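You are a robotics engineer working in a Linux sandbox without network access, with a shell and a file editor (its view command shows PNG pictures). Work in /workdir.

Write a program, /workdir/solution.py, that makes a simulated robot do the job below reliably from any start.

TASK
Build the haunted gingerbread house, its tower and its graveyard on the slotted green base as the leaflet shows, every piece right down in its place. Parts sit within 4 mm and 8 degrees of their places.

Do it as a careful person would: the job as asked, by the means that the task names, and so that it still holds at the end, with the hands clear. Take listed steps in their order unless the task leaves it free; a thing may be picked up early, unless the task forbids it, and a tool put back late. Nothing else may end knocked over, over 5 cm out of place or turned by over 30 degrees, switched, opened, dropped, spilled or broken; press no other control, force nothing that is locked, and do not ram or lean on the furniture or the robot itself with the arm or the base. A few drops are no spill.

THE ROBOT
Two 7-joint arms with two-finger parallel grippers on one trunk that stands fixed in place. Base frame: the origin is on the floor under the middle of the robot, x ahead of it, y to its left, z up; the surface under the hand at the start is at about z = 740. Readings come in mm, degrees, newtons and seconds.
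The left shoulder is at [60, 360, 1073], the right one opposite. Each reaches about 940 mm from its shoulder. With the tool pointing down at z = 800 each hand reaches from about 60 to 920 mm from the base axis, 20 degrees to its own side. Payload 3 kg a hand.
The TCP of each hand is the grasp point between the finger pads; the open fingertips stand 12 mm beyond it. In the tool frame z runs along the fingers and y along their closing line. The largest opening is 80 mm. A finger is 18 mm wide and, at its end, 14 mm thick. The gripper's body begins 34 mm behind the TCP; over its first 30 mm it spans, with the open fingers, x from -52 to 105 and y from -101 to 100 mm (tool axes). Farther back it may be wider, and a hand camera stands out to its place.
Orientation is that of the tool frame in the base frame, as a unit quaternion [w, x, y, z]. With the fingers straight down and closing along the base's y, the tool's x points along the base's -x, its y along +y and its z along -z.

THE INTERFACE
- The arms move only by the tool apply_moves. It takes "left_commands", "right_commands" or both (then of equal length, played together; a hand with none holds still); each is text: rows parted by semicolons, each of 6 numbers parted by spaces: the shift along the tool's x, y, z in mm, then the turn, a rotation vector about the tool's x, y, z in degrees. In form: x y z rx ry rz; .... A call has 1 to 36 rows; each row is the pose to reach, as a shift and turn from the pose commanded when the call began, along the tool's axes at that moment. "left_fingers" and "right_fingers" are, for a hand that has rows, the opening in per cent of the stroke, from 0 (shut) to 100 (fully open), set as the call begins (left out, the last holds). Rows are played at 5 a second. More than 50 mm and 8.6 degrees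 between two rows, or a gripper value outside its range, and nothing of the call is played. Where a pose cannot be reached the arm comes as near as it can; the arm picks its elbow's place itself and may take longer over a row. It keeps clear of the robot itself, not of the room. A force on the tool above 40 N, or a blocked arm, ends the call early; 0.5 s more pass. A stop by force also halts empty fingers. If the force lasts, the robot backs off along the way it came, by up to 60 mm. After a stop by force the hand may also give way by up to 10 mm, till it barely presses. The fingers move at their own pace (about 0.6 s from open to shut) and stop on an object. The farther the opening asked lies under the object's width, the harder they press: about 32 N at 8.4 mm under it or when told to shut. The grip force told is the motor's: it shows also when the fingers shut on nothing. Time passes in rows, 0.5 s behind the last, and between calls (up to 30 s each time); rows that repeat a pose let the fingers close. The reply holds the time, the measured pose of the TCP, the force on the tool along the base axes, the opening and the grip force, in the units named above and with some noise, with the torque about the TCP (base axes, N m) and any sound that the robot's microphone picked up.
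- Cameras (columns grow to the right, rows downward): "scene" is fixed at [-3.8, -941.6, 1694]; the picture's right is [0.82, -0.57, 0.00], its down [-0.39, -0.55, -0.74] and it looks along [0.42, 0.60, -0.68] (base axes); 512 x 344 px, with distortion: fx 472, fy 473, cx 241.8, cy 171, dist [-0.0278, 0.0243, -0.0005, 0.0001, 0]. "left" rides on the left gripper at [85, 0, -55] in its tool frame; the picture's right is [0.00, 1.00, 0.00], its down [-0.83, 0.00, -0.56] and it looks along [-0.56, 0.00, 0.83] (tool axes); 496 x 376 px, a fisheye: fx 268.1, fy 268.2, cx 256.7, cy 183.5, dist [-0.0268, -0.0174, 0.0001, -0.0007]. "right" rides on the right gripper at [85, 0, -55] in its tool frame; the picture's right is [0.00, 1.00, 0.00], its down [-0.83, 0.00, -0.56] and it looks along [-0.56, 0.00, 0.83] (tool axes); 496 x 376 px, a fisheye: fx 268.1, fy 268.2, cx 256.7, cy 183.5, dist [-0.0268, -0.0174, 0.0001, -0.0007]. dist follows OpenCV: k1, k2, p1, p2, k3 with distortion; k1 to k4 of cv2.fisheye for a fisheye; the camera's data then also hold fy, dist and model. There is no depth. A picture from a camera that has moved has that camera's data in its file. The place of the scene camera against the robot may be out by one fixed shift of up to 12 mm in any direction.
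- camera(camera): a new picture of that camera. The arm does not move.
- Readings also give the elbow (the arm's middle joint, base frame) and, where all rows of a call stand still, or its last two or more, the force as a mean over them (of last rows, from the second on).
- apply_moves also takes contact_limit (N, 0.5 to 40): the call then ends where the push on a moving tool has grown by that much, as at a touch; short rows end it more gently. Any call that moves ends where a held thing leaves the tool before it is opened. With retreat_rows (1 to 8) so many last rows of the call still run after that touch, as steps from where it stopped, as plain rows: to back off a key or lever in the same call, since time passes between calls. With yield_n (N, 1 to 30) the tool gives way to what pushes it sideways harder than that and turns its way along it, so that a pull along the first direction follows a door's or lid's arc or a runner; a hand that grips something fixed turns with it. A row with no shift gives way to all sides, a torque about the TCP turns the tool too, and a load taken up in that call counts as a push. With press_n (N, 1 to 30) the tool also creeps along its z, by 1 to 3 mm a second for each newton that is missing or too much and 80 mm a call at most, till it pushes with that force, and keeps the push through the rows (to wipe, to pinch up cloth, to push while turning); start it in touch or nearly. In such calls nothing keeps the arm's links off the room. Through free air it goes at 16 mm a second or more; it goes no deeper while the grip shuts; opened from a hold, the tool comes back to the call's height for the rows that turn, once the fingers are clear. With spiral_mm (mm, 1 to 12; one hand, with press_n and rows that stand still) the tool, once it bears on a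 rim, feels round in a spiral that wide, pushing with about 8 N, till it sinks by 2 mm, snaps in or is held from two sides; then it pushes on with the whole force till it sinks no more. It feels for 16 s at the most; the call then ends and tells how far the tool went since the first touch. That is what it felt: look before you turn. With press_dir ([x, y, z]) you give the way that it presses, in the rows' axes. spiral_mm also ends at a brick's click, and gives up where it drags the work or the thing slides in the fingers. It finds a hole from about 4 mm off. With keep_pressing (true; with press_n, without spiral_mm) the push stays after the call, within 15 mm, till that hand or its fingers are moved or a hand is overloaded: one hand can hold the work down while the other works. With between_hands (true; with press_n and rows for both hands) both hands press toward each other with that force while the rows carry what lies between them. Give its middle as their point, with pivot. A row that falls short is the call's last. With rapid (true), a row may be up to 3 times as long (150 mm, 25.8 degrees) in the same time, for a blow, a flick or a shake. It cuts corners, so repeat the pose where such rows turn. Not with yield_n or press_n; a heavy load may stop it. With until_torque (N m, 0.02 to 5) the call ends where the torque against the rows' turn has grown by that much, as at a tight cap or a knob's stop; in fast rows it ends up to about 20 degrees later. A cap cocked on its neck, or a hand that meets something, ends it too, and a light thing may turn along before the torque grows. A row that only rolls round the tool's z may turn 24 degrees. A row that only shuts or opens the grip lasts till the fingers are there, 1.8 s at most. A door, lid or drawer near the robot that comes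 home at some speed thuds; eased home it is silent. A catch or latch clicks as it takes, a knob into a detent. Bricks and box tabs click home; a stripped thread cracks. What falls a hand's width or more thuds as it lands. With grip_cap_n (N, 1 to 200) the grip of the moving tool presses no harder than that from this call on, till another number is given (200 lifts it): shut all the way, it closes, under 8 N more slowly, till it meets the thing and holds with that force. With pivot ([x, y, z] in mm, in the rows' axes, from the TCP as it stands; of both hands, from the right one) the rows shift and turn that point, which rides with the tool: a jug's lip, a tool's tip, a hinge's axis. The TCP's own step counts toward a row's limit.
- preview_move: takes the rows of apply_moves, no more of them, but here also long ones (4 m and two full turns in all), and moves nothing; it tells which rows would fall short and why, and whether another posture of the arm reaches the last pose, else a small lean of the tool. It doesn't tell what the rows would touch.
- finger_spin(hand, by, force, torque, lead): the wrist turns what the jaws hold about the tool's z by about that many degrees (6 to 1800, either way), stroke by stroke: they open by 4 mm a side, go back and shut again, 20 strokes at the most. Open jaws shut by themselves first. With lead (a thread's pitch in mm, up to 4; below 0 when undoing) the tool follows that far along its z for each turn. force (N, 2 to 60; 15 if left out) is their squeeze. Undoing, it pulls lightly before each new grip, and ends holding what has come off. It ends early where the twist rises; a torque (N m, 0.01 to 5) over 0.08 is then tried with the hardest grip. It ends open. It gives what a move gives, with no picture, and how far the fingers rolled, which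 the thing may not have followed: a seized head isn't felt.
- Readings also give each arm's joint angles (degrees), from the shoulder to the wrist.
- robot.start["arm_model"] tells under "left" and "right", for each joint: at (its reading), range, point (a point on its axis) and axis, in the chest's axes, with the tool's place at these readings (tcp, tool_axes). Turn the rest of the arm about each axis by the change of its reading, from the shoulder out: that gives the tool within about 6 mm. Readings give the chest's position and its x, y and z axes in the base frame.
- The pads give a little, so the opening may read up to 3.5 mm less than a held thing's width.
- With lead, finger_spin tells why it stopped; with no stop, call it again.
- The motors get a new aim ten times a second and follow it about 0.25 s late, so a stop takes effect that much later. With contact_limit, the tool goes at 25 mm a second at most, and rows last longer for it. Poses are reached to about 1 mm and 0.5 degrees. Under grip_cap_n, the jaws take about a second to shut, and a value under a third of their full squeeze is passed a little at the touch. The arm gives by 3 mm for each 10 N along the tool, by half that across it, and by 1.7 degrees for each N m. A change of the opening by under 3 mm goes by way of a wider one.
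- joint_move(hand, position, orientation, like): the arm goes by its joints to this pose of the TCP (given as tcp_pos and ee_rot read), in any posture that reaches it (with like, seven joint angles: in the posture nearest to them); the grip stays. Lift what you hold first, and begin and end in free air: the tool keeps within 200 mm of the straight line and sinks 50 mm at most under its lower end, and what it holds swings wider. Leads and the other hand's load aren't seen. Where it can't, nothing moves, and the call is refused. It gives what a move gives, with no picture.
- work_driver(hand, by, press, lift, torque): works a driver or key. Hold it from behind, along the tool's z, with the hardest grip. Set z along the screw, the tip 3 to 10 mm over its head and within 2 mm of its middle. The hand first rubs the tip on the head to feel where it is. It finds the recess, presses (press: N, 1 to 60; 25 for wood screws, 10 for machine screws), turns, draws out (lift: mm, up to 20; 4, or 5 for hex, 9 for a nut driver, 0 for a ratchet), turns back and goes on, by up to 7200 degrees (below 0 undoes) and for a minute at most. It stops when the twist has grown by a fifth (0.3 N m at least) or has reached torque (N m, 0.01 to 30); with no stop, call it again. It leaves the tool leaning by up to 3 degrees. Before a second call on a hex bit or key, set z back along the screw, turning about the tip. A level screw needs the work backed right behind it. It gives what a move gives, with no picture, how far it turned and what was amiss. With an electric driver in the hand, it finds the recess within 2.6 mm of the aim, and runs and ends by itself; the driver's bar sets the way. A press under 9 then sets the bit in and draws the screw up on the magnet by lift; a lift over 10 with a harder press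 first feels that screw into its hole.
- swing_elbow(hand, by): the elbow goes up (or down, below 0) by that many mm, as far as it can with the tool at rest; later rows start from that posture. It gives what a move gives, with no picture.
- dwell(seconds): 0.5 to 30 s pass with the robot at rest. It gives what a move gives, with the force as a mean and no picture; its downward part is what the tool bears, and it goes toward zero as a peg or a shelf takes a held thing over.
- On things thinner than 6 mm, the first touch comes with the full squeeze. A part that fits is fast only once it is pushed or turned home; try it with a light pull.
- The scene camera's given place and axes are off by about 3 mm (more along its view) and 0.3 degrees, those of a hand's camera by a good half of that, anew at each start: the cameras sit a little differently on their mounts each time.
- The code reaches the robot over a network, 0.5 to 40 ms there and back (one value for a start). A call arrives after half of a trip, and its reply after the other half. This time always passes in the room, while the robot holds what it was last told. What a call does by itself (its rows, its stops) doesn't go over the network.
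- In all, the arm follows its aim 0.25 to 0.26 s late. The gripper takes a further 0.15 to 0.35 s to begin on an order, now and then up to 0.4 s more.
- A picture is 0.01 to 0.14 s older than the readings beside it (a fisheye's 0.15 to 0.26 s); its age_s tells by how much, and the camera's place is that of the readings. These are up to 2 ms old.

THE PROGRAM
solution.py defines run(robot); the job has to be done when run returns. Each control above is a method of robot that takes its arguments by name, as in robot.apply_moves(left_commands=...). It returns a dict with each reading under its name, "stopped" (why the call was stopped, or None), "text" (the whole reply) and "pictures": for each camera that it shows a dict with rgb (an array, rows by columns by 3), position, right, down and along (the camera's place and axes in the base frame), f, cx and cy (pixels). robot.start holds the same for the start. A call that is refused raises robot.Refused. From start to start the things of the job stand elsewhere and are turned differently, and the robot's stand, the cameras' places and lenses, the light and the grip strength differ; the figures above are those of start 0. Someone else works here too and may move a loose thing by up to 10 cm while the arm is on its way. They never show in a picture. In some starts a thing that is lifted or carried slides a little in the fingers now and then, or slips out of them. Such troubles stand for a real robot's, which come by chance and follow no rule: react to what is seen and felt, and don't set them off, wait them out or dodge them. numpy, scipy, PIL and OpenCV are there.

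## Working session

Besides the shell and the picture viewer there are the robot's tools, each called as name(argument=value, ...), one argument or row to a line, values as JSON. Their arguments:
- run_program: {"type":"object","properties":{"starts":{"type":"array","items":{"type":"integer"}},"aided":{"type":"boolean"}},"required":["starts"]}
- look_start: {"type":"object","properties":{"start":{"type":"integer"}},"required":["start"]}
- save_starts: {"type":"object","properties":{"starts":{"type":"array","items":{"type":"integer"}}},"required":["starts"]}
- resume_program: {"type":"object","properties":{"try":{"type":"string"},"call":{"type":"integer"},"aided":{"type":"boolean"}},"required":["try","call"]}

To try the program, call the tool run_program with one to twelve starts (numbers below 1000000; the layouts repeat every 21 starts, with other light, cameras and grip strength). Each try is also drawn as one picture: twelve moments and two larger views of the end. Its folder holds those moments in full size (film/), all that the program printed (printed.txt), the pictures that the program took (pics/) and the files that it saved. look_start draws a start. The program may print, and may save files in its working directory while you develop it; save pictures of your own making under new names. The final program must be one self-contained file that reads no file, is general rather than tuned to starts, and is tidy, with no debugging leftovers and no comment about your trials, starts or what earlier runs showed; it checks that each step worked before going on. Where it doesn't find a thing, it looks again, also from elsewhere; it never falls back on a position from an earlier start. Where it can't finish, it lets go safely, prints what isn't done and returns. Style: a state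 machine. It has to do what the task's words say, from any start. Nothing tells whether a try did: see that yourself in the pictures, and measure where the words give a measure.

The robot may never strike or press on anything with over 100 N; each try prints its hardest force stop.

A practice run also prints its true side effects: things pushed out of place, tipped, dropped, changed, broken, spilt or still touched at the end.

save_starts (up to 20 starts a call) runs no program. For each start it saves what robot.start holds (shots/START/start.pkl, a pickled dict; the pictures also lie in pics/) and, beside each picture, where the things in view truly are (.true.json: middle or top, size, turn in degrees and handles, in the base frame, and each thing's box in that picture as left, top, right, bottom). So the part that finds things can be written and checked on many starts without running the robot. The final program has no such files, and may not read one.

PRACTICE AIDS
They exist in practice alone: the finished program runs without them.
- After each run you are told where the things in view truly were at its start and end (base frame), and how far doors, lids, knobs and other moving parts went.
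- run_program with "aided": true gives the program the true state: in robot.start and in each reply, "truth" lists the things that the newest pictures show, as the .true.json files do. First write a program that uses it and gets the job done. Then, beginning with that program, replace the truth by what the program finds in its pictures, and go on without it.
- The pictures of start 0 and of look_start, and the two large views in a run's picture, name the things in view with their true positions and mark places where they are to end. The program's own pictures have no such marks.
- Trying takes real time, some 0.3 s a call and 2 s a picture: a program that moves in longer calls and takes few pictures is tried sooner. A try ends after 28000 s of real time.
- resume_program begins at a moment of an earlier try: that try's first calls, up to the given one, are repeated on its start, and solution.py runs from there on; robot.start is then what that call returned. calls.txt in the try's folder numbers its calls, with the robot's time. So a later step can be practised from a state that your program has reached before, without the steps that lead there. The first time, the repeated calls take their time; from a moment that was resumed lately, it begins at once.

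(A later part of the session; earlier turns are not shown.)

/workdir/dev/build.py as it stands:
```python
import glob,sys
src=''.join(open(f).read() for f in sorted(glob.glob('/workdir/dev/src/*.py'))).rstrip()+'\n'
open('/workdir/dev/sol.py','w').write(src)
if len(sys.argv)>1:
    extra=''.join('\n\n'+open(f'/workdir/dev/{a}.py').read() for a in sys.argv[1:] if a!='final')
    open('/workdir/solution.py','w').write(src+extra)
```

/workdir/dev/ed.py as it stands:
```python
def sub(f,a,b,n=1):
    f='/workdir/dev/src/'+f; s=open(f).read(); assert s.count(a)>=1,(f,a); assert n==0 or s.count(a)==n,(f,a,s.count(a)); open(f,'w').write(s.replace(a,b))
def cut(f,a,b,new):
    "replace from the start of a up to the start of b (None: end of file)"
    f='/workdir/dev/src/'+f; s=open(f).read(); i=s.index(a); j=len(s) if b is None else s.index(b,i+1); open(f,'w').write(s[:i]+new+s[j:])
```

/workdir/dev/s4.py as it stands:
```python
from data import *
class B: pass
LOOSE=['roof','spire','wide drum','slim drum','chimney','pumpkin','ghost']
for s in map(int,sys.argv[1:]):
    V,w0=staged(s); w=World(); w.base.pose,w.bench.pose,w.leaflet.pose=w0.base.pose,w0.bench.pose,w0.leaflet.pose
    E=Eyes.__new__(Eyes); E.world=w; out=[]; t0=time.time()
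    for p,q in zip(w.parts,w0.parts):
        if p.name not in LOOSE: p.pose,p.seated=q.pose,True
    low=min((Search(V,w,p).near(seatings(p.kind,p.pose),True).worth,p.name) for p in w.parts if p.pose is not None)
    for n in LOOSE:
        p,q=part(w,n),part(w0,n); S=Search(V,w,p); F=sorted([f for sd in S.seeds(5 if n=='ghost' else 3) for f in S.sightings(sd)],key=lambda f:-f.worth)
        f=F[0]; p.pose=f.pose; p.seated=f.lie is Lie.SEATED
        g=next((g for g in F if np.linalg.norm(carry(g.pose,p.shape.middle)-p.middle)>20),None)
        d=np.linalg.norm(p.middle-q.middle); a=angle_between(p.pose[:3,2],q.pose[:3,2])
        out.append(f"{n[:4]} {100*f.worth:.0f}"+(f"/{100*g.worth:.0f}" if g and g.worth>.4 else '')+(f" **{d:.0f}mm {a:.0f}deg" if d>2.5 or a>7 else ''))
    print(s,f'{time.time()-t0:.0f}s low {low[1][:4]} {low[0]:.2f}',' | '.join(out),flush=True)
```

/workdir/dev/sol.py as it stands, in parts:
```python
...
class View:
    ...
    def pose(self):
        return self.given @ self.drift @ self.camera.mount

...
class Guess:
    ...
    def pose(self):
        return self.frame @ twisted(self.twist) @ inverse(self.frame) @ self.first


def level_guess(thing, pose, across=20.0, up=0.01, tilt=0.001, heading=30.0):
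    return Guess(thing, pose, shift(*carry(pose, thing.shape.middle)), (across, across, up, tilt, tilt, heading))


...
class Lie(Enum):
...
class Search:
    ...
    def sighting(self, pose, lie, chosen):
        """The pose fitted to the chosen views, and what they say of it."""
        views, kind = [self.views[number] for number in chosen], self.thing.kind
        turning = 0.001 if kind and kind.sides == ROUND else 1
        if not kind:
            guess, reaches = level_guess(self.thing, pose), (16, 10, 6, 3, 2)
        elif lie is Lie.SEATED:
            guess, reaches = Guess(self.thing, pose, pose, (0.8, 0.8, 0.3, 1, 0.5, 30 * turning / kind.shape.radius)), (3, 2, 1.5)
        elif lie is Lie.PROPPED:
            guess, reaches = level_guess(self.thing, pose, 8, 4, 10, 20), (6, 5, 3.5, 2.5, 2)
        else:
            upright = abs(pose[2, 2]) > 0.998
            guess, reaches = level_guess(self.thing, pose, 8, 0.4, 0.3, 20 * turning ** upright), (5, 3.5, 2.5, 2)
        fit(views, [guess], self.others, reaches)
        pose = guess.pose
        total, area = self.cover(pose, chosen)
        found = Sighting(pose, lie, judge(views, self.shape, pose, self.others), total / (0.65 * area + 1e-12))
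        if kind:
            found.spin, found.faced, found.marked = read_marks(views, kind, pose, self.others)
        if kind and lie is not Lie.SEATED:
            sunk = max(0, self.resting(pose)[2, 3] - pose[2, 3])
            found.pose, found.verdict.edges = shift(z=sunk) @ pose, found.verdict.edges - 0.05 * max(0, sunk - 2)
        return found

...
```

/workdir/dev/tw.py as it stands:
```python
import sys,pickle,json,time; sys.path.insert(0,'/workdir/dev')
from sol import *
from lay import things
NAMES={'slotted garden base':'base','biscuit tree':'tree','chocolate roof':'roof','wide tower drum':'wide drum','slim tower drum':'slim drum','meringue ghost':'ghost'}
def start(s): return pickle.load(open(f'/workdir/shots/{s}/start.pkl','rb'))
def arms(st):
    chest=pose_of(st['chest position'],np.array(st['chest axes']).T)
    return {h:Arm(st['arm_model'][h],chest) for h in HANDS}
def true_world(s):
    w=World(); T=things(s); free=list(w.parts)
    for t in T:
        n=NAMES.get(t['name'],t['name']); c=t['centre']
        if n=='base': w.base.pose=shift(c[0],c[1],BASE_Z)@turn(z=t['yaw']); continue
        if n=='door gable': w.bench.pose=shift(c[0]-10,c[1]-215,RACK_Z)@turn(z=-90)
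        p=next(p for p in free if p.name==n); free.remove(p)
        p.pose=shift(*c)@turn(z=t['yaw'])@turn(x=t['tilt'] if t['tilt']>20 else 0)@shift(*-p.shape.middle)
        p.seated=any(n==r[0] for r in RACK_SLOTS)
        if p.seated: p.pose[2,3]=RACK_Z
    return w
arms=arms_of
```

```bash
cd /workdir/dev; cat src/60_view.py; diff src_020/70_search.py src/70_search.py | head -150
```

```text
# ----------------------------------------------------------------------------------------------
# Pictures
# ----------------------------------------------------------------------------------------------

# Each colour in a balanced picture, as (red less green, blue less green, log of brightness):
# its middle, the way in which shade spreads it, and its width across that way.
PALETTE = {
    PALE: ((0.17, -0.16, 0.10), (-0.02, 0.00, 0.20), 0.030),
    BLUE: ((-0.10, 0.05, 0.02), (-0.01, 0.01, 0.10), 0.019),
    WOOD: ((0.43, -0.35, 0.01), (-0.03, 0.00, 0.10), 0.030),
    GREEN: ((-0.09, -0.37, -0.24), (0.01, 0.02, 0.10), 0.035),
    BISCUIT: ((0.76, -0.46, -0.56), (-0.18, 0.08, 0.30), 0.090),
    PURPLE: ((0.51, 0.40, -0.34), (-0.01, -0.08, 0.13), 0.081),
    ORANGE: ((0.95, -0.62, -0.25), (-0.05, 0.05, 0.25), 0.090),
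    BRICK: ((0.77, -0.19, -0.96), (-0.20, 0.02, 0.28), 0.146),
    STONE: ((0.33, -0.26, -0.19), (-0.06, 0.03, 0.24), 0.073),
    LIQUORICE: ((0.49, -0.22, -1.15), (-0.17, 0.04, 0.44), 0.103),
    YELLOW: ((0.42, -0.95, -0.30), (0.00, 0.05, 0.30), 0.080),
    BLACK: ((0.08, -0.08, -1.60), (0.00, 0.00, 0.40), 0.100),
}
# The same in full light, and in shade, where things take on some of the colour of what is around them.
SHADES = [
    (BISCUIT, (0.68, -0.45, -0.05), (-0.04, 0.02, 0.20), 0.040),
    (PALE, (0.16, -0.15, -0.65), (-0.02, 0.00, 0.30), 0.035),
    (BLUE, (-0.05, 0.00, -0.65), (-0.06, 0.04, 0.28), 0.030),
    (WOOD, (0.50, -0.38, -0.45), (-0.08, 0.05, 0.25), 0.030),
    (WOOD, (0.42, -0.35, -0.95), (0.03, -0.01, 0.30), 0.060),
    (GREEN, (-0.08, -0.40, -0.85), (0.02, 0.07, 0.40), 0.080),
    (BISCUIT, (0.80, -0.53, -1.15), (0.15, -0.02, 0.20), 0.085),
    (PURPLE, (0.58, 0.26, -0.95), (-0.04, 0.10, 0.35), 0.120),
    (ORANGE, (1.08, -0.60, -0.65), (-0.03, 0.02, 0.20), 0.070),
    (BRICK, (1.15, -0.26, -1.15), (-0.12, 0.03, 0.20), 0.080),
    (STONE, (0.29, -0.22, -0.75), (-0.03, 0.03, 0.25), 0.040),
    (STONE, (0.39, -0.26, -0.70), (-0.02, 0.00, 0.15), 0.035),
    (STONE, (0.19, -0.31, -1.00), (-0.02, 0.03, 0.28), 0.065),
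    (LIQUORICE, (0.47, -0.21, -1.20), (-0.10, 0.00, 0.22), 0.055),
    (LIQUORICE, (0.62, -0.20, -1.50), (-0.05, 0.00, 0.20), 0.070),
]
# How far a pixel that looks like one colour (column) still speaks for another (row).
KINSHIP = np.eye(len(PALETTE) + 1, len(PALETTE), dtype=np.float32)
KINSHIP[PALE, STONE] = KINSHIP[STONE, PALE] = KINSHIP[BISCUIT, YELLOW] = 1.0
KINSHIP[BISCUIT, [ORANGE, BRICK]] = KINSHIP[[ORANGE, BRICK], BISCUIT] = KINSHIP[LIQUORICE, [BRICK, BLACK]] = 0.6
# The logs of red and of blue over green for the table, the mat, the racks and the base.
BACKDROP = np.array([(0.16, -0.18), (-0.10, 0.05), (0.37, -0.45), (-0.08, -0.40)])


@lru_cache(maxsize=32)
def gripper_shape(gap):
    """The fingers at this gap and the hand's body, for telling what they hide."""
    low, high = gripper_boxes(gap)
    return Shape([block(*zip(a, b), PALE, 100) for a, b in zip(low - 1, high + 1)][:2 * len(FINGER) + 4])


def colour_features(rgb):
    level = rgb.mean(-1) + 8
    return np.stack([(rgb[..., 0] - rgb[..., 1]) / level, (rgb[..., 2] - rgb[..., 1]) / level, np.log(level)], -1)


def sample(image, pixels):
    """The image's values at these places (any array of column and row)."""
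    flat = pixels.reshape(-1, 2).astype(np.float32)
    flat = np.pad(flat, ((0, -len(flat) % 256 + 256), (0, 0))).reshape(-1, 256, 2)
    values = cv2.remap(image, flat, None, cv2.INTER_LINEAR, borderMode=cv2.BORDER_REPLICATE)
    return values.reshape(-1, *image.shape[2:])[:pixels.size // 2].reshape(pixels.shape[:-1] + image.shape[2:])


class Camera:
    """What has been learnt of a hand's camera: its true pose in the one given, and its colour cast."""

    def __init__(self):
        self.mount, self.tints = np.eye(4), np.zeros((200, 200), np.float32)

    def learn_tints(self, rgb):
        logs = np.log(rgb[:250:3, ::3][rgb[:250:3, ::3, 1] > 50] + 4)
        self.tints += np.histogram2d(logs[:, 0] - logs[:, 1], logs[:, 2] - logs[:, 1], 200, [(-1.005, 0.995)] * 2)[0]

    def gains(self):
        """The gains of red, green and blue that bring the backdrop to its usual colours."""
        density = cv2.GaussianBlur(self.tints, (0, 0), 2.5) ** 0.25
        match = sum(density[x - 25:x + 26, y - 25:y + 26] for x, y in np.rint(100 + 100 * BACKDROP).astype(int))
        red, blue = (np.array(np.unravel_index(match.argmax(), match.shape)) - 25) / 100
        return np.exp([-red, 0, -blue]).astype(np.float32)


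class View:
    """A hand camera's picture, with the grippers (shape and pose) as they stood. Its drift is the twist
    by which the arm's true place differs from the one that was read."""

    def __init__(self, picture, camera, grippers):
        self.camera, self.grippers, self.drift = camera, grippers, np.eye(4)
        axes = Rotation.from_matrix(np.array([picture["right"], picture["down"], picture["along"]]).T)
        self.given = pose_of(picture["position"], axes.as_matrix())
        self.focal, self.centre = np.array([picture["f"], picture["fy"]]), np.array([picture["cx"], picture["cy"]])
        self.bend = np.r_[np.array(picture["dist"])[::-1], 1.0]
        self.rgb = cv2.GaussianBlur(np.asarray(picture["rgb"], np.float32), (0, 0), 0.6)
        camera.learn_tints(self.rgb)

    @property
    def pose(self):
        return self.given @ self.drift @ self.camera.mount

    @property
    def eye(self):
        return self.pose[:3, 3]

    def features(self):
        features = colour_features(self.rgb * self.camera.gains())
        near = [np.linalg.norm(features[..., :2] - PALETTE[colour][0][:2], axis=-1) < 0.08 for colour in (BLUE, GREEN)]
        levels = np.concatenate([features[..., 2][mask] - PALETTE[colour][0][2] for mask, colour in zip(near, (BLUE, GREEN))])
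        features[..., 2] -= np.median(levels) if len(levels) > 2000 else np.percentile(features[..., 2], 75)
        return features

    @cached_property
    def percentages(self):
        """For each colour, a picture of how likely each pixel is to show it. Black means a small dark spot,
        icing a thin bright line, and yellow a hue that is yellower than biscuit."""
        features, odds = self.features(), np.zeros((len(PALETTE), *self.rgb.shape[:2]), np.float32)
        for colour, middle, streak, width in [(colour, *lit) for colour, lit in PALETTE.items()] + SHADES:
            whiten = np.linalg.inv(np.linalg.cholesky(np.outer(streak, streak) + np.diag([width, width, 0.12]) ** 2))
            off = cv2.transform(features, np.column_stack([whiten, -whiten @ middle]))
            odds[colour] += np.linalg.det(whiten) / (1 + np.einsum("ijk,ijk->ij", off, off) / 7) ** 5
        chances = np.tensordot(KINSHIP, odds, 1) / (odds.sum(0) + 0.3)
        dip = cv2.morphologyEx(np.log(self.rgb[..., 0] + 8), cv2.MORPH_BLACKHAT, np.ones((11, 11)))
        ridge = cv2.dilate(cv2.morphologyEx(np.log(self.rgb[..., 2] + 8), cv2.MORPH_TOPHAT, np.ones((9, 9))), np.ones((3, 3)))
        redness, blueness = features[..., 0], features[..., 1]
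        chances[BLACK], chances[ICING] = dip / (dip + 0.2), np.clip(ridge / 0.5 - 0.2, 0, 1)
        chances[YELLOW] = np.clip((-blueness / np.maximum(redness - blueness, 0.9) - 0.4) / 0.2, 0, 1)
        return np.rint(100 * chances).astype(np.uint8)

    def chances(self, colour):
        return self.percentages[colour] * np.float32(0.01)

    @cached_property
    def relief(self):
        """How much each pixel's brightness stands out from that of the pale ones around it, from 0 to 1."""
        level = np.clip(100 * self.features()[..., 2] + 170, 0, 255)
        size = round(55 * self.focal[0] / np.clip(self.eye[2] - TABLE_Z, 110, 400)) | 1
        neutral = 255 * (np.indices(level.shape).sum(0) % 2)
        excess = level - cv2.medianBlur(np.where(self.chances(PALE) > 0.6, level, neutral).astype(np.uint8), size) - 0.5
        return cv2.morphologyEx(np.clip(np.maximum(excess, -0.5 * excess) / 7 - 0.4, 0, 1), cv2.MORPH_CLOSE, np.ones((5, 5)))

    def chance(self, colours, pixels):
        """How likely each place in the picture (the first axis goes with the colours) shows its colour."""
        found = np.zeros(pixels.shape[:-1], np.float32)
        for colour in np.unique(colours):
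            found[colours == colour] = 0.01 * sample(self.percentages[colour], pixels[colours == colour])
        return found

    def pixels(self, points):
        pose = self.pose
        x, y, z = pose[:3, :3].T @ (points - pose[:3, 3]).reshape(-1, 3).T
        off_axis = np.sqrt(x * x + y * y) + 1e-9
        angle = np.minimum(np.arctan2(off_axis, z), 1.4)
        bent = angle * np.polyval(self.bend, angle * angle) / off_axis
        pixels = [x * bent * self.focal[0] + self.centre[0], y * bent * self.focal[1] + self.centre[1]]
        return np.stack(pixels, 1).reshape(*points.shape[:-1], 2)

    def scale(self, points):
        """Pixels to a millimetre at these points."""
        return self.focal[0] / np.linalg.norm(points - self.eye, axis=-1)

    def rays(self, pixels):
        flat = (pixels - self.centre) / self.focal
        angle = bent = np.maximum(np.linalg.norm(flat, axis=-1, keepdims=True), 1e-9)
        for _ in range(5):
            angle = np.minimum(bent / np.polyval(self.bend, angle ** 2), 1.4)
        return np.concatenate([flat / bent * np.sin(angle), np.cos(angle)], -1) @ self.pose[:3, :3].T

    def bare(self, screens):
        """A picture that is one where the view shows none of these screens (shape and pose)."""
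        height, width = self.rgb.shape[:2]
        pixels = np.stack(np.meshgrid(np.arange(1.5, width, 4), np.arange(1.5, height, 4)), -1)
        free = in_sight(self.eye, self.eye + 3000 * self.rays(pixels.reshape(-1, 2)), screens).reshape(pixels.shape[:2])
        return cv2.erode(cv2.resize(free.astype(np.float32), (width, height)), np.ones((3, 3)))

    @cached_property
    def field(self):
        """A picture that is one where the view is good and shows no gripper."""
        inside = np.zeros(self.rgb.shape[:2], np.float32)
        cv2.circle(inside, np.rint(self.centre).astype(int), round(0.92 * self.focal[0]), 1, -1)
        return np.pad((inside * self.bare(self.grippers))[2:-2, 2:-2], 2)

    def sees(self, points, things):
        """Which points lie in the picture, with no gripper and none of these things before them."""
        pixels = self.pixels(points)
        seen = ((pixels > 3) & (pixels < np.array(self.rgb.shape[1::-1]) - 4)).all(1)
        seen &= np.linalg.norm((pixels - self.centre) / self.focal, axis=1) < 0.92
        seen[seen] = in_sight(self.eye, points[seen], self.grippers + screens_of(things))
        return seen


def screens_of(things):
    return [(thing.shape, thing.pose) for thing in things]


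def in_sight(eye, points, screens):
    """Which points the eye sees past these screens (shape and pose)."""
    seen = np.ones(len(points), bool)
    if len(points):
        rays, reach = unit(points - eye), np.linalg.norm(points - eye, axis=1)
        for shape, pose in screens:
            way = carry(pose, shape.middle) - eye
            if ((rays @ way) ** 2).max() > way @ way - shape.radius ** 2:
                seen &= shape.entry(pose, eye, rays) > reach - 1.5
    return seen


# ----------------------------------------------------------------------------------------------
# Fitting the models to the pictures
# ----------------------------------------------------------------------------------------------

MOUNT_SPREAD, DRIFT_SPREAD = (2, 2, 2.5, 0.2, 0.2, 0.2), (1.2, 1.2, 1.2, 0.15, 0.15, 0.15)


def twisted(twist):
    return shift(*twist[:3]) @ turn(*twist[3:])


def twist_of(pose):
    return np.r_[pose[:3, 3], rotation_vector(pose[:3, :3])]


@dataclass
class Guess:
    """A pose for a thing. It may differ from the first one by a twist (mm and degrees, in the frame
    given) of about this spread."""
    thing: Thing
    first: np.ndarray
    frame: np.ndarray
    spread: tuple
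    twist: np.ndarray = field(default_factory=lambda: np.zeros(6))

    @property
    def pose(self):
        return self.frame @ twisted(self.twist) @ inverse(self.frame) @ self.first


def level_guess(thing, pose, across=20.0, up=0.01, tilt=0.001, heading=30.0):
    return Guess(thing, pose, shift(*carry(pose, thing.shape.middle)), (across, across, up, tilt, tilt, heading))


@dataclass
class Matches:
    """Edge points of a model, each with the picture's edge nearby: how far outward that lies (pixels),
    how clear it is (0 to 1), how a move of the point shows across the edge, the point's length, and
    the chance that its colour goes on beyond it."""
    at: np.ndarray
    offset: np.ndarray
    clarity: np.ndarray
    slope: np.ndarray
    length: np.ndarray
    beyond: np.ndarray


def visible_outline(view, shape, pose, others):
    """The outline's points that the view sees, their pixels, and the outward ways in the picture."""
    edges = shape.outline(pose, view.eye)
    margin = edges["inward"] * (1.5 / view.scale(edges["at"]))[:, None]
    edges = edges[view.sees(np.concatenate([edges["at"] + margin, edges["at"] - margin]), others).reshape(2, -1).all(0)]
    pixels, ahead, inside = view.pixels(edges["at"] + np.array([0 * edges["along"], edges["along"], edges["inward"]]))
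    outward = unit((ahead - pixels)[:, ::-1] * (1, -1))
    return edges, pixels, -outward * np.sign(dot(outward, inside - pixels))[:, None]


def match_edges(view, shape, pose, others, reach):
    """Searches across the model's outline, up to reach (mm), for the picture's edges."""
    edges, pixels, outward = visible_outline(view, shape, pose, others)
    scale, rows = view.scale(edges["at"]), np.arange(len(edges))
    reach = np.clip(reach * scale, 1.6, 16)
    steps = np.arange(-4 - 2 * np.ceil(reach.max(initial=0)), 5 + 2 * np.ceil(reach.max(initial=0))) / 2
    line = pixels[:, None] + steps[:, None] * outward[:, None]
    rgb = sum(sample(view.rgb, line + side * (outward[:, ::-1] * (1, -1))[:, None]) for side in (-1, 0, 1)) / 3
    piped, blue = (edges["colour"] == ICING)[:, None], rgb[..., 2]
    ridge = 1.5 * np.maximum(0, blue[:, 3:-3] - np.maximum(blue[:, :-6], blue[:, 6:]))
    strength = np.where(piped, ridge, np.linalg.norm(rgb[:, 4:-2] - rgb[:, 2:-4], axis=2))
    before, peak, after = strength[:, :-2], strength[:, 1:-1], strength[:, 2:]
    contrast, chance = peak / (rgb[:, 4:-4].mean(2) + 30), view.chance(edges["colour"], line)
    icing = view.chance(np.full(len(edges), ICING), line[:, 8:]) * (edges["colour"] == BISCUIT)[:, None]
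    inside, outside = np.maximum(chance[:, :-8], chance[:, 2:-6]), np.maximum(chance[:, 8:], icing) * ~piped
    clarity = contrast / (contrast + 0.06) * (0.3 + 0.7 * inside) * (1 - 0.6 * outside) * ((peak >= before) & (peak > after))
    away = np.abs(steps[4:-4]) / reach[:, None]
    best = (clarity * np.where(away <= 1, 1 - 0.4 * away ** 2, 0)).argmax(1)
    before, peak, after = before[rows, best], peak[rows, best], after[rows, best]
    offset = steps[4:-4][best] + 0.25 * (after - before) / np.maximum(2 * peak - before - after, 1e-6)
    slope = np.stack([dot(view.pixels(edges["at"] + 0.1 * axis) - pixels, outward) / 0.1 for axis in np.eye(3)], 1)
    clarity = clarity[rows, best] * (away[rows, best] <= 1)
    beyond = chance[:, -1] * ~np.isin(edges["colour"], (PALE, STONE, ICING))
    return Matches(edges["at"], np.where(clarity > 0, offset, 0), clarity, slope, edges["length"] * scale, beyond)


def twist_rates(frame, matches):
    """How the matched points move across their edges, for each part of a twist in this frame."""
    slope, arm = matches.slope @ frame[:3, :3], (matches.at - frame[:3, 3]) @ frame[:3, :3]
    return np.hstack([slope, np.radians(np.cross(arm, slope))])


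def fit(views, guesses, things, reaches, drifting=False, cameras=()):
    """Moves the guesses until the models' outlines lie on the pictures' edges, and with them the views'
    drifts, if asked, and the mounts of the cameras named. The things may hide the outlines."""
    if not views:
        return
    drifters = list(views) if drifting else []
    unknowns = [*guesses, *drifters, *cameras]
    spreads = [guess.spread for guess in guesses] + [DRIFT_SPREAD] * len(drifters) + [MOUNT_SPREAD] * len(cameras)
    prior = np.concatenate(spreads) ** -2.0
    for reach in reaches:
        rates, offsets, weights, limits = [], [], [], []
        for view, guess in product(views, guesses):
            found = match_edges(view, guess.thing.shape, guess.pose, [t for t in things if t is not guess.thing], reach)
            own, seeing = twist_rates(guess.frame @ shift(*guess.twist[:3]), found), -twist_rates(view.pose, found)
            rates.append(np.hstack([own * (unknown is guess) + seeing * (unknown is view or unknown is view.camera)
                                    for unknown in unknowns]))
            scale = view.scale(found.at)
            offsets.append(found.offset)
            weights.append(found.clarity ** 2 * found.length / 6 / (0.3 ** 2 + (0.25 * scale) ** 2))
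            limits.append(np.maximum(0.5, 0.3 * reach * scale))
        rates, offsets, weights, limits = map(np.concatenate, (rates, offsets, weights, limits))
        twists = np.concatenate([guess.twist for guess in guesses] + [twist_of(view.drift) for view in drifters]
                                + [twist_of(camera.mount) for camera in cameras])
        step = np.zeros(len(prior))
        for slack in (3, 1.7, 1, 1):
            trust = weights / (1 + ((offsets - rates @ step) / (slack * limits)) ** 2) ** 2
            stiffness = rates.T @ (rates * trust[:, None]) + np.diag(prior)
            step = np.linalg.solve(stiffness, rates.T @ (trust * offsets) - prior * twists)
        twists = iter((twists + step).reshape(-1, 6))
        for guess in guesses:
            guess.twist = next(twists)
        for view in drifters:
            view.drift = twisted(next(twists))
        for camera in cameras:
            camera.mount = twisted(next(twists))


def facing_spots(view, shape, pose):
    """The spots on the shape's faces that are turned to the view: places, colours, areas in pixels."""
    at, normals = carry(pose, shape.spots["at"]), shape.spots["normal"] @ pose[:3, :3].T
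    facing = dot(unit(view.eye - at), normals)
    keep = facing > 0.15
    return at[keep], shape.spots["colour"][keep], (shape.spots["area"] * facing * view.scale(at) ** 2)[keep]


@dataclass
class Verdict:
    """How well pictures bear out a pose: the shares of the outline that lie on clear edges and of the
    faces that have their colour, the share of the surroundings that have it too, and the length
    of outline seen (pixels)."""
    edges: float
    inside: float
    around: float
    seen: float


def judge(views, shape, pose, others):
    sums = np.zeros(4)
    for view in views:
        found = match_edges(view, shape, pose, others, 1.5)
        at, colours, areas = facing_spots(view, shape, pose)
        areas = areas * view.sees(at, others)
        close = 1 / (1 + (found.offset / np.maximum(0.8, 0.7 * view.scale(found.at))) ** 4)
        sums += (found.length @ (np.minimum(1, found.clarity / 0.45) * close),
                 found.length.sum() * (areas @ view.chance(colours, view.pixels(at))) / max(areas.sum(), 1e-6),
                 found.length @ found.beyond, found.length.sum())
    return Verdict(*(sums[:3] / max(sums[3], 1e-6)), sums[3])


def mark_shares(views, kind, poses, others):
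    """For each of these poses of the same form, how well their colours show at the marks that the
    views would see, and how much of the marks they would see at all."""
    at, normals = carry(poses, kind.marks["at"]), kind.marks["normal"] @ np.swapaxes(poses[..., :3, :3], -1, -2)
    shown, seen = np.zeros((2, len(poses)))
    for view in views:
        weights = np.clip(3 * dot(unit(view.eye - at), normals) - 0.5, 0, 1) * view.scale(at)
        weights *= view.sees(at.reshape(-1, 3), others).reshape(weights.shape)
        shown += dot(weights, view.chance(kind.marks["colour"], view.pixels(at).swapaxes(0, 1)).T - 0.25)
        seen += weights.sum(1)
    return shown, seen


11a12,14
> # Tilts to all sides, and steps from one fit to where a better one may be.
> ROCKING = np.pad(np.vstack([[0, 0], circle(1, 36)]), ((0, 0), (2, 1)))
> HOPS = np.vstack([np.diag([5, 5, 14, 14, 12]), -np.diag([5, 5, 14, 14, 12]), np.outer([90, 180, 270], (0, 0, 0, 0, 1))])
82c85
<         worth += 0.08 * (self.lie is Lie.SEATED and self.pose[2, 2] > 0.998) - 0.06 * (self.lie is Lie.PROPPED)
---
>         worth += 0.08 * (self.lie is Lie.SEATED and self.pose[2, 2] > 0.998) - 0.07 * (self.lie is Lie.PROPPED)
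97c100,102
<         screens = screens_of(explained) + ([(PATH, world.base.pose)] if thing.kind and not thing.seated else [])
---
>         screens = screens_of(explained)
>         if thing.kind and not thing.seated:
>             screens += [(PATH, world.base.pose), (BRINK, world.bench.pose)]
103,105c108,124
<         if colour not in (PALE, STONE):
<             return view.chances(colour)
<         return view.chances(colour) * np.maximum(view.relief, 1 - view.bare(screens_of([self.world.bench])))
---
>         """How likely each pixel is to show this colour of the thing; a panel's windows, door and icing count as biscuit."""
>         if colour in (PALE, STONE):
>             return view.chances(colour) * np.maximum(view.relief, 1 - view.bare(screens_of([self.world.bench]))) * self.off_rims(view)
>         if colour == BISCUIT and self.thing.kind.sides == 2:
>             decked = np.max([view.chances(each) for each in (BISCUIT, YELLOW, PURPLE)], axis=0)
>             return cv2.morphologyEx(decked, cv2.MORPH_CLOSE, np.ones((7, 7)))
>         return view.chances(colour)
> 
>     def off_rims(self, view):
>         """A picture that is one except along the rims of the mat and the racks, where mixed colours look pale."""
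>         clear = np.ones(view.rgb.shape[:2], np.float32)
>         for solid in BENCH.solids:
>             corners = carry(self.world.bench.pose, solid.edges["at"][np.abs(solid.edges["along"][:, 2]) < 0.5])
>             ways = 5 * solid.edges["along"][np.abs(solid.edges["along"][:, 2]) < 0.5] @ self.world.bench.pose[:3, :3].T
>             lines = view.pixels(np.stack([corners - ways, corners + ways], 1))[dot(unit(corners - view.eye), view.pose[:3, 2]) > 0.5]
>             cv2.polylines(clear, list(np.rint(lines).astype(np.int32)), False, 0.3, 4)
>         return clear
114,115c133,134
<     def seeds(self, count):
<         """The middles of the likeliest patches on a map of the table."""
---
>     def seeds(self, count, near=()):
>         """The middles of the likeliest patches on a map of the table; those near these poses are likelier."""
130a150,152
>             share *= TABLE_TOP.outside(carry(inverse(self.world.bench.pose), points)) < 0
>         for pose in near:
>             share *= 1 + np.exp(-(np.linalg.norm(points - pose[:3, 3], axis=-1) / 150) ** 2)
182,183c204,205
<     def propped_poses(self, seed, chosen):
<         """Rough poses at any tilt, on the table, mat, racks and base or on top of the other parts near the seed."""
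---
>     def props(self, seed):
>         """Ways to lay poses down at any tilt: on the table, mat, racks and base, and also on the parts near the seed."""
187,189c209,217
<         for props in [[]] + [near] * bool(near):
<             resting = partial(laid_on, Terrain([self.world.bench, self.world.base] + props).heights, points)
<             yield from self.rough_poses(seed, tumbles(self.thing.kind), chosen[:3], resting, TIPPING)
---
>         return [partial(laid_on, Terrain([self.world.bench, self.world.base] + props).heights, points)
>                 for props in [[]] + [near] * bool(near)]
> 
>     def settled(self, pose, resting):
>         """The pose after the part has tipped as far as it would."""
>         for tilt in (6, 6, 3, 3, 1.5, 1.5, 0.7, 0.3):
>             trials = resting(moved(pose[None], self.pivot, tilt * ROCKING)[0])
>             pose = trials[carry(trials, self.pivot[None])[:, 0, 2].argmin()]
>         return pose
201,202d228
<         elif kind.peg and angle_between(pose[:3, 2], UP) < 3:
<             guess, reaches = level_guess(self.thing, pose, 8, 0.4, 0.3, 20 * turning), (5, 3.5, 2.5, 2)
204c230,231
<             guess, reaches = level_guess(self.thing, pose, 8, 2, 4, 20), (5, 3.5, 2.5, 2)
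---
>             upright = abs(pose[2, 2]) > 0.998
>             guess, reaches = level_guess(self.thing, pose, 8, 0.4, 0.3, 20 * turning ** upright), (5, 3.5, 2.5, 2)
227c254,255
<             trials += [(pose, Lie.PROPPED) for pose in self.propped_poses(seed, chosen)]
---
>             trials += [(pose, Lie.PROPPED) for resting in self.props(seed)
>                        for pose in self.rough_poses(seed, tumbles(kind), chosen[:3], resting, TIPPING)]
235,236c263,284
<     def best(self, seeds):
<         return max((found for seed in seeds for found in self.sightings(seed)), key=lambda found: found.worth, default=None)
---
>     def polished(self, found):
>         """The best sighting that hops from this one lead to, with the part at rest if the views allow."""
>         middle = carry(found.pose, self.pivot)
>         chosen, props = self.best_views(middle), self.props(middle)
>         for _ in range(4):
>             hops = HOPS if found.lie is Lie.PROPPED else HOPS[~HOPS[:, 2:4].any(1)]
>             trials = [(pose, found.lie) for pose in moved(found.pose[None], self.pivot, hops)[0]]
>             trials += [(self.settled(found.pose, resting), Lie.LOOSE) for resting in props] + [(found.pose, Lie.PROPPED)]
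>             best = max((self.sighting(pose, lie, chosen) for pose, lie in trials), key=lambda each: each.worth)
>             if best.worth < found.worth + 0.01:
>                 break
>             found = best
>         return found
> 
>     def best(self, seeds, poses=()):
>         """The best sighting near the seeds or at these poses."""
>         found = [each for seed in seeds for each in self.sightings(seed)]
>         found += [self.sighting(pose, Lie.LOOSE, self.best_views(carry(pose, self.pivot))) for pose in poses]
>         found.sort(key=lambda each: -each.worth)
>         if self.thing.fallen:
>             found += [self.polished(each) for each in found[:3] if each.lie is not Lie.SEATED]
>         return max(found, key=lambda each: each.worth, default=None)
```

```bash
cd /workdir/dev; export OMP_NUM_THREADS=1; python - <<'E'
from ed import *
sub('70_search','''        elif lie is Lie.PROPPED:
            guess, reaches = level_guess(self.thing, pose, 8, 4, 10, 20), (6, 5, 3.5, 2.5, 2)
        else:
            upright = abs(pose[2, 2]) > 0.998
            guess, reaches = level_guess(self.thing, pose, 8, 0.4, 0.3, 20 * turning ** upright), (5, 3.5, 2.5, 2)
''','''        elif lie is Lie.PROPPED:
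            guess, reaches = level_guess(self.thing, pose, 8, 4, 10, 20), (6, 5, 3.5, 2.5, 2)
        else:
            upright = kind.peg and abs(pose[2, 2]) > 0.998
            up, tilt = (0.4, 0.3) if upright or self.thing.fallen else (2, 4)
            guess, reaches = level_guess(self.thing, pose, 8, up, tilt, 20 * (turning if upright else 1)), (5, 3.5, 2.5, 2)
''')
E
python build.py; cat data.py | head -40; (timeout 550 python s4.py 43 44 45 46 47 48 49 50 51 52 53 > /tmp/a.txt &  timeout 550 python s4.py 54 55 56 57 58 59 60 61 62 63 > /tmp/b.txt; wait); cat /tmp/a.txt /tmp/b.txt
```

```text
from tw import *
import glob
def pic(f):
    p=json.load(open(f.replace('.png','.json'))); p['rgb']=cv2.imread(f)[...,::-1].copy(); return p
def survey(s):
    d=glob.glob(f'/workdir/runs/01[23]_start{s}')[0]
    cams={h:Camera() for h in HANDS}; V=[]
    for f in sorted(glob.glob(d+'/pics/*.png')):
        if 'scene' in f: continue
        h=f.split('_')[-1][:-4]; p=pic(f)
        T=pose_of(p['position'],np.array([p['right'],p['down'],p['along']]).T)@inverse(LENS)
        v=View(p,cams[h],[(gripper_shape(80),T)]); v.file=f; v.hand=h; V.append(v)
    return V
def labels(v,w,step=2):
    "solid colour id per pixel, thing index"
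    g=np.stack(np.meshgrid(np.arange(0,496,step),np.arange(0,376,step)),-1); rays=v.rays(g.reshape(-1,2).astype(float))
    depth=np.where(rays[:,2]<0,(TABLE_Z-v.eye[2])/np.minimum(rays[:,2],-1e-6),np.inf)
    P=carry(inverse(w.bench.pose),v.eye+rays*np.minimum(depth,5000)[:,None]); lab=np.where((np.abs(P[:,0])<520)&(P[:,1]>-195)&(P[:,1]<185),PALE,-1)
    for t in w.seen():
        e,r=carry(inverse(t.pose),v.eye),rays@t.pose[:3,:3]
        near=np.nonzero(np.linalg.norm(np.cross(r,t.shape.middle-e),axis=1)<t.shape.radius)[0]
        if not len(near): continue
        for so in t.shape.solids:
            d=so.entry(e,r[near]); m=d<depth[near]; depth[near[m]]=d[m]; lab[near[m]]=so.colour if not getattr(t,'skip',0) else -1
    for sh,T in v.grippers: lab[sh.entry(T,v.eye,rays)<depth]=-1
    lab[np.linalg.norm(g.reshape(-1,2)-v.centre,axis=1)>245]=-1
    return lab.reshape(g.shape[:2])

def rays(v,pixels):
    flat=(pixels-v.centre)/v.focal; angle=bent=np.maximum(np.linalg.norm(flat,axis=-1,keepdims=True),1e-9)
    for _ in range(8): angle=np.minimum(bent/np.polyval(v.bend,angle**2),1.4)
    return np.concatenate([flat/bent*np.sin(angle),np.cos(angle)],-1)@v.pose[:3,:3].T
View.rays=rays
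COL=np.array([(100,100,100),(80,140,255),(230,190,120),(0,160,0),(130,60,0),(160,0,200),(255,120,0),(220,0,0),(0,70,70),(70,0,40),(255,255,0),(0,0,60)],np.float32)
def classes(v): return np.einsum('cij,ck->ijk',v.chances,COL).clip(0,255).astype(np.uint8)
def overlay(v,things,k=1,box=None,others=None):
    im=(255*(v.rgb/255)**.75).astype(np.uint8); x0,y0,x1,y1=box or (0,0,496,376)
    im=cv2.warpAffine(im,np.array([[k,0,-k*x0],[0,k,-k*y0]],float),(int(k*(x1-x0)),int(k*(y1-y0))),flags=cv2.INTER_CUBIC)
    for t in things:
        e,px,o=visible_outline(v,t.shape,t.pose,[a for a in (others or things) if a is not t])
43 17s low fenc 0.41 roof 101 | spir 97 | wide 89 **4mm 179deg | slim 86 | chim 71 | pump 80 | ghos 73/61
44 16s low fenc 0.55 roof 107 | spir 90 | wide 99 | slim 81 | chim 61 | pump 112 | ghos 81/58
45 15s low grav 0.67 roof 62 **6mm 3deg | spir 99 | wide 108 | slim 77 **6mm 1deg | chim 90 | pump 99 | ghos 63/61 **520mm 82deg
46 16s low grav 0.54 roof 67 **7mm 7deg | spir 93 | wide 82 | slim 68 | chim 63 | pump 83 | ghos 71/49
47 17s low fenc 0.36 roof 71/44 **7mm 3deg | spir 84/64 **4mm 2deg | wide 89 | slim 90 | chim 59 | pump 82 | ghos 67/60
48 17s low side 0.61 roof 57 **6mm 10deg | spir 104 | wide 97 | slim 96 | chim 56 | pump 81 | ghos 71/67
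49 16s low fenc 0.70 roof 104 | spir 100 | wide 89 | slim 90 | chim 67 | pump 93 | ghos 79/66
50 16s low fenc 0.71 roof 85 **6mm 7deg | spir 91 | wide 119 | slim 99 | chim 78 | pump 101 | ghos 83/70
51 17s low side 0.58 roof 103 **3mm 3deg | spir 92 | wide 101 | slim 87 | chim 85 | pump 88 | ghos 73/48
52 16s low side 0.65 roof 95 **4mm 4deg | spir 86 | wide 101 | slim 92 | chim 73 | pump 101 | ghos 74/49
53 17s low fenc 0.66 roof 98 | spir 85 | wide 94 | slim 94 | chim 73 | pump 109 | ghos 48/44 **338mm 98deg
54 17s low fenc 0.68 roof 94 **3mm 2deg | spir 89/69 | wide 85 | slim 93 | chim 75 | pump 78 **4mm 3deg | ghos 95/60
55 17s low side 0.64 roof 96 | spir 104/69 | wide 106 | slim 77 **9mm 179deg | chim 65 | pump 57 | ghos 64/42
56 15s low side 0.70 roof 105/41 **3mm 1deg | spir 100/73 | wide 98 | slim 108 | chim 85 | pump 101 | ghos 70/57
57 16s low fenc 0.78 roof 81 **4mm 9deg | spir 102 | wide 101 | slim 82 **1mm 7deg | chim 77 | pump 105 | ghos 102/67
58 16s low fenc 0.38 roof 68 **6mm 5deg | spir 74 **9mm 26deg | wide 83 | slim 60 **8mm 177deg | chim 45 **5mm 2deg | pump 83 | ghos 62/43 **6mm 5deg
59 15s low fenc 0.70 roof 74/41 **7mm 7deg | spir 88/78 **3mm 2deg | wide 105 | slim 95 | chim 79 | pump 94 | ghos 85/74
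60 16s low fenc 0.68 roof 102 | spir 95/73 | wide 89 | slim 85 | chim 64 | pump 97 | ghos 99/42
61 16s low fenc 0.69 roof 106 | spir 95 | wide 100/44 | slim 101 | chim 83 | pump 117 | ghos 100/45
62 16s low grav 0.56 roof 67 **8mm 4deg | spir 85/51 **7mm 26deg | wide 94 | slim 61 **4mm 0deg | chim 66 | pump 82 | ghos 51/44 **12mm 98deg
63 17s low fenc 0.68 roof 115 | spir 107 | wide 114 | slim 91 **3mm 5deg | chim 97 | pump 114 | ghos 74/66Traceback (most recent call last):
  File "<stdin>", line 2, in <module>
  File "/workdir/dev/ed.py", line 2, in sub
    f='/workdir/dev/src/'+f; s=open(f).read(); assert s.count(a)>=1,(f,a); assert n==0 or s.count(a)==n,(f,a,s.count(a)); open(f,'w').write(s.replace(a,b))
                               ~~~~^^^
FileNotFoundError: [Errno 2] No such file or directory: '/workdir/dev/src/70_search'
```

```bash
cd /workdir/dev; export OMP_NUM_THREADS=1; python - <<'E'
from ed import *
sub('70_search.py','''            upright = abs(pose[2, 2]) > 0.998
            guess, reaches = level_guess(self.thing, pose, 8, 0.4, 0.3, 20 * turning ** upright), (5, 3.5, 2.5, 2)
''','''            upright = kind.peg and abs(pose[2, 2]) > 0.998
            up, tilt = (0.4, 0.3) if upright or self.thing.fallen else (2, 4)
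            guess, reaches = level_guess(self.thing, pose, 8, up, tilt, 20 * (turning if upright else 1)), (5, 3.5, 2.5, 2)
''')
E
python build.py; (timeout 550 python s4.py 43 44 45 46 47 48 49 50 51 52 53 > /tmp/a.txt &  timeout 550 python s4.py 54 55 56 57 58 59 60 61 62 63 > /tmp/b.txt; wait); cat /tmp/a.txt /tmp/b.txt
```

```text
43 18s low fenc 0.41 roof 100 | spir 97 | wide 89 **4mm 178deg | slim 86 | chim 71 | pump 80 | ghos 73/61
44 18s low fenc 0.55 roof 105 | spir 90 | wide 99 | slim 85 | chim 61 | pump 112 | ghos 81/58
45 17s low grav 0.67 roof 85/41 **3mm 3deg | spir 99 | wide 108 | slim 81 **6mm 3deg | chim 90 | pump 99 | ghos 74/64
46 17s low grav 0.54 roof 90 | spir 93 | wide 82 | slim 68 | chim 63 | pump 83 | ghos 71/50
47 17s low fenc 0.36 roof 108/44 | spir 87/65 **3mm 0deg | wide 89 | slim 90 | chim 59 | pump 82 | ghos 71/67 **458mm 0deg
48 18s low side 0.61 roof 89 | spir 104 | wide 97 | slim 96 | chim 56 | pump 81 | ghos 71/67
49 16s low fenc 0.70 roof 105 | spir 100 | wide 89 | slim 90 | chim 67 | pump 93 | ghos 79/66
50 17s low fenc 0.71 roof 114 | spir 94 | wide 119 | slim 99 | chim 78 | pump 101 | ghos 82/70
51 17s low side 0.58 roof 101 **3mm 3deg | spir 92 | wide 101 | slim 87 | chim 85 | pump 88 | ghos 73/48
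52 16s low side 0.65 roof 92 **4mm 4deg | spir 86 | wide 101 | slim 92 | chim 73 | pump 101 | ghos 74/48
53 16s low fenc 0.66 roof 97 **4mm 4deg | spir 85 | wide 94 | slim 94 | chim 73 | pump 109 | ghos 48/44 **338mm 98deg
54 17s low fenc 0.68 roof 88 **4mm 2deg | spir 91/72 | wide 85 | slim 93 | chim 75 | pump 90 **4mm 0deg | ghos 95/60
55 19s low side 0.64 roof 94 **3mm 1deg | spir 105/77 | wide 107 | slim 73 **9mm 178deg | chim 65 | pump 57 | ghos 64/44
56 17s low side 0.70 roof 105/42 **3mm 2deg | spir 102/82 | wide 98 | slim 108 | chim 85 | pump 101 | ghos 70/57
57 18s low fenc 0.78 roof 112 **4mm 1deg | spir 102 | wide 101 | slim 82 **6mm 175deg | chim 77 | pump 105 | ghos 102/68
58 16s low fenc 0.38 roof 97 **6mm 2deg | spir 74 **9mm 26deg | wide 83 | slim 64 **10mm 179deg | chim 45 **5mm 5deg | pump 83 | ghos 62/43 **6mm 5deg
59 16s low fenc 0.70 roof 109/42 | spir 99/81 **3mm 0deg | wide 105 | slim 95 | chim 79 | pump 94 | ghos 85/74
60 16s low fenc 0.68 roof 102 | spir 96/75 | wide 89 | slim 87 | chim 70 | pump 97 | ghos 99/43
61 16s low fenc 0.69 roof 107 **3mm 2deg | spir 95 | wide 102/44 | slim 101 | chim 83 | pump 117 | ghos 100/44
62 15s low grav 0.56 roof 79 **6mm 1deg | spir 80/51 **7mm 26deg | wide 94 | slim 61 **4mm 0deg | chim 66 | pump 84 | ghos 51/43 **12mm 98deg
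63 16s low fenc 0.68 roof 114 | spir 107 | wide 114 | slim 89 **5mm 1deg | chim 97 | pump 114 | ghos 73/66
```

```bash
cd /workdir/dev; export OMP_NUM_THREADS=1; cat src_020/*.py > sol.py; (timeout 550 python s4.py 43 47 53 55  > /tmp/a.txt &  timeout 550 python s4.py 57 58 62 45 > /tmp/b.txt; wait); cat /tmp/a.txt /tmp/b.txt; python build.py
```

```text
43 17s low fenc 0.51 roof 102 | spir 88 | wide 98 | slim 91 | chim 80 | pump 81 | ghos 83/56
47 16s low fenc 0.41 roof 106/43 | spir 84/49 **3mm 0deg | wide 95 | slim 96 | chim 66 | pump 81 | ghos 69/55
53 17s low side 0.70 roof 96 **4mm 3deg | spir 83 | wide 99 | slim 94 | chim 76 | pump 110 | ghos 79/41
55 17s low side 0.63 roof 95 **3mm 1deg | spir 103/78 | wide 113 | slim 74 **9mm 179deg | chim 72 | pump 67 | ghos 64/55
57 16s low side 0.78 roof 110 **4mm 1deg | spir 100 | wide 105 | slim 84 **7mm 175deg | chim 88 | pump 103 | ghos 102/63
58 16s low fenc 0.46 roof 96/41 **6mm 2deg | spir 70/42 **9mm 26deg | wide 85 | slim 58 **5mm 1deg | chim 43 **5mm 1deg | pump 84 | ghos 61/45
62 16s low grav 0.55 roof 83 **5mm 1deg | spir 77 **7mm 26deg | wide 104 | slim 81 | chim 75 | pump 84 | ghos 60/45
45 16s low grav 0.67 roof 81 **4mm 2deg | spir 95 | wide 115 | slim 89 **5mm 3deg | chim 93 | pump 100 | ghos 80/45
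```

```bash
cd /workdir/dev; diff src_020/60_view.py src/60_view.py; cat cases.py; sed -n 40,80p data.py; cat tw.py | head -30
```

```text
20a21,38
> # The same in full light, and in shade, where things take on some of the colour of what is around them.
> SHADES = [
>     (BISCUIT, (0.68, -0.45, -0.05), (-0.04, 0.02, 0.20), 0.040),
>     (PALE, (0.16, -0.15, -0.65), (-0.02, 0.00, 0.30), 0.035),
>     (BLUE, (-0.05, 0.00, -0.65), (-0.06, 0.04, 0.28), 0.030),
>     (WOOD, (0.50, -0.38, -0.45), (-0.08, 0.05, 0.25), 0.030),
>     (WOOD, (0.42, -0.35, -0.95), (0.03, -0.01, 0.30), 0.060),
>     (GREEN, (-0.08, -0.40, -0.85), (0.02, 0.07, 0.40), 0.080),
>     (BISCUIT, (0.80, -0.53, -1.15), (0.15, -0.02, 0.20), 0.085),
>     (PURPLE, (0.58, 0.26, -0.95), (-0.04, 0.10, 0.35), 0.120),
>     (ORANGE, (1.08, -0.60, -0.65), (-0.03, 0.02, 0.20), 0.070),
>     (BRICK, (1.15, -0.26, -1.15), (-0.12, 0.03, 0.20), 0.080),
>     (STONE, (0.29, -0.22, -0.75), (-0.03, 0.03, 0.25), 0.040),
>     (STONE, (0.39, -0.26, -0.70), (-0.02, 0.00, 0.15), 0.035),
>     (STONE, (0.19, -0.31, -1.00), (-0.02, 0.03, 0.28), 0.065),
>     (LIQUORICE, (0.47, -0.21, -1.20), (-0.10, 0.00, 0.22), 0.055),
>     (LIQUORICE, (0.62, -0.20, -1.50), (-0.05, 0.00, 0.20), 0.070),
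> ]
100c118
<         for colour, (middle, streak, width) in PALETTE.items():
---
>         for colour, middle, streak, width in [(colour, *lit) for colour, lit in PALETTE.items()] + SHADES:
103c121
<             odds[colour] = np.linalg.det(whiten) / (1 + np.einsum("ijk,ijk->ij", off, off) / 7) ** 5
---
>             odds[colour] += np.linalg.det(whiten) / (1 + np.einsum("ijk,ijk->ij", off, off) / 7) ** 5
281a300,301
>     if not views:
>         return
from rp import *
# run, part, pictures, rough place
CASES=[('019_start85','gravestone',[37,38,39],(544,-60,775)),('019_start85','side wall',[62,63],(547,233,770)),('019_start85','tree',[95,96,97],(632,207,770)),
('019_start86','gravestone',[37,38],(546,-305,780)),('019_start86','side wall',[56,57,58],(628,108,785)),('019_start86','door gable',[76,77],(620,150,775)),
('019_start89','gravestone',[38,39,40,41,42],(588,-100,775)),('019_start89','side wall',[76,77,78],(601,288,770)),('019_start89','door gable',[96,97,98],(649,153,775)),
('019_start89','fence',[165,166,167,168,169,170],(540,280,785)),('019_start89','tree',[189,190,191],(715,300,777)),
('019_start91','gravestone',[58,59],(576,-72,780)),('019_start91','side wall',[109,110],(758,87,760)),('019_start91','door gable',[138,139],(602,119,775)),
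('019_start91','fence',[183,184,185,186],(462,30,765))]
if __name__=='__main__':
    ims=[]; R={}
    for n,(f,name,ps,at) in enumerate(CASES):
        r=R.setdefault(f,Run(f))
        for p in ps[:2]: ims.append(text(raw(r.view(p),np.array(at,float),85,230),f'{n} {name} {p}'))
    grid(ims,6)
        e,px,o=visible_outline(v,t.shape,t.pose,[a for a in (others or things) if a is not t])
        for p in px: cv2.circle(im,(int(round((p[0]-x0)*k*8)),int(round((p[1]-y0)*k*8))),5 if k<2 else 8,(0,255,255),-1,cv2.LINE_AA,3)
    return im[::-1,::-1]
def crop(v,t,things,n=200,m=1.25):
    c=v.pixels(t.middle); r=t.shape.radius*v.scale(t.middle)*m
    return cv2.resize(overlay(v,[t],n/2/r,(c[0]-r,c[1]-r,c[0]+r,c[1]+r),things),(n,n))
def grid(ims,cols,out='/workdir/dev/a.png'):
    ims=list(ims)
    while len(ims)%cols: ims.append(0*ims[0])
    cv2.imwrite(out,np.vstack([np.hstack(ims[i:i+cols]) for i in range(0,len(ims),cols)])[...,::-1])
def text(im,t):
    im=np.ascontiguousarray(im); cv2.putText(im,t,(3,13),0,.42,(255,255,0),1); return im
def load(d,sel=None):
    cams={h:Camera() for h in HANDS}; V=[]
    for f in sorted(glob.glob(d+'/pics/*.png')):
        if 'scene' in f: continue
        h=f.split('_')[-1][:-4]; p=pic(f)
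        T=pose_of(p['position'],np.array([p['right'],p['down'],p['along']]).T)@inverse(LENS)
        v=View(p,cams[h],[(gripper_shape(80),T)]); v.file=f; v.hand=h; v.n=int(f.split('/')[-1][:3]); V.append(v)
    return V
def staged(s):
    V=survey(s); w=World(); M,P=pickle.load(open(f'/workdir/dev/worlds/w{s}.pkl','rb'))
    V[0].camera.mount,V[1].camera.mount=M
    for t,(p,se) in zip([w.base,w.bench,w.leaflet]+w.parts,P): t.pose,t.seated=p,se
    return V,w
def part(w,n): return next(p for p in w.parts if p.name==n)
def raw(v,c,r,n):
    c,r=v.pixels(c),r*v.scale(c); return cv2.resize(overlay(v,[],n/2/r,(c[0]-r,c[1]-r,c[0]+r,c[1]+r)),(n,n))
import sys,pickle,json,time; sys.path.insert(0,'/workdir/dev')
from sol import *
from lay import things
NAMES={'slotted garden base':'base','biscuit tree':'tree','chocolate roof':'roof','wide tower drum':'wide drum','slim tower drum':'slim drum','meringue ghost':'ghost'}
def start(s): return pickle.load(open(f'/workdir/shots/{s}/start.pkl','rb'))
def arms(st):
    chest=pose_of(st['chest position'],np.array(st['chest axes']).T)
    return {h:Arm(st['arm_model'][h],chest) for h in HANDS}
def true_world(s):
    w=World(); T=things(s); free=list(w.parts)
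    for t in T:
        n=NAMES.get(t['name'],t['name']); c=t['centre']
        if n=='base': w.base.pose=shift(c[0],c[1],BASE_Z)@turn(z=t['yaw']); continue
        if n=='door gable': w.bench.pose=shift(c[0]-10,c[1]-215,RACK_Z)@turn(z=-90)
        p=next(p for p in free if p.name==n); free.remove(p)
        p.pose=shift(*c)@turn(z=t['yaw'])@turn(x=t['tilt'] if t['tilt']>20 else 0)@shift(*-p.shape.middle)
        p.seated=any(n==r[0] for r in RACK_SLOTS)
        if p.seated: p.pose[2,3]=RACK_Z
    return w
arms=arms_of
```

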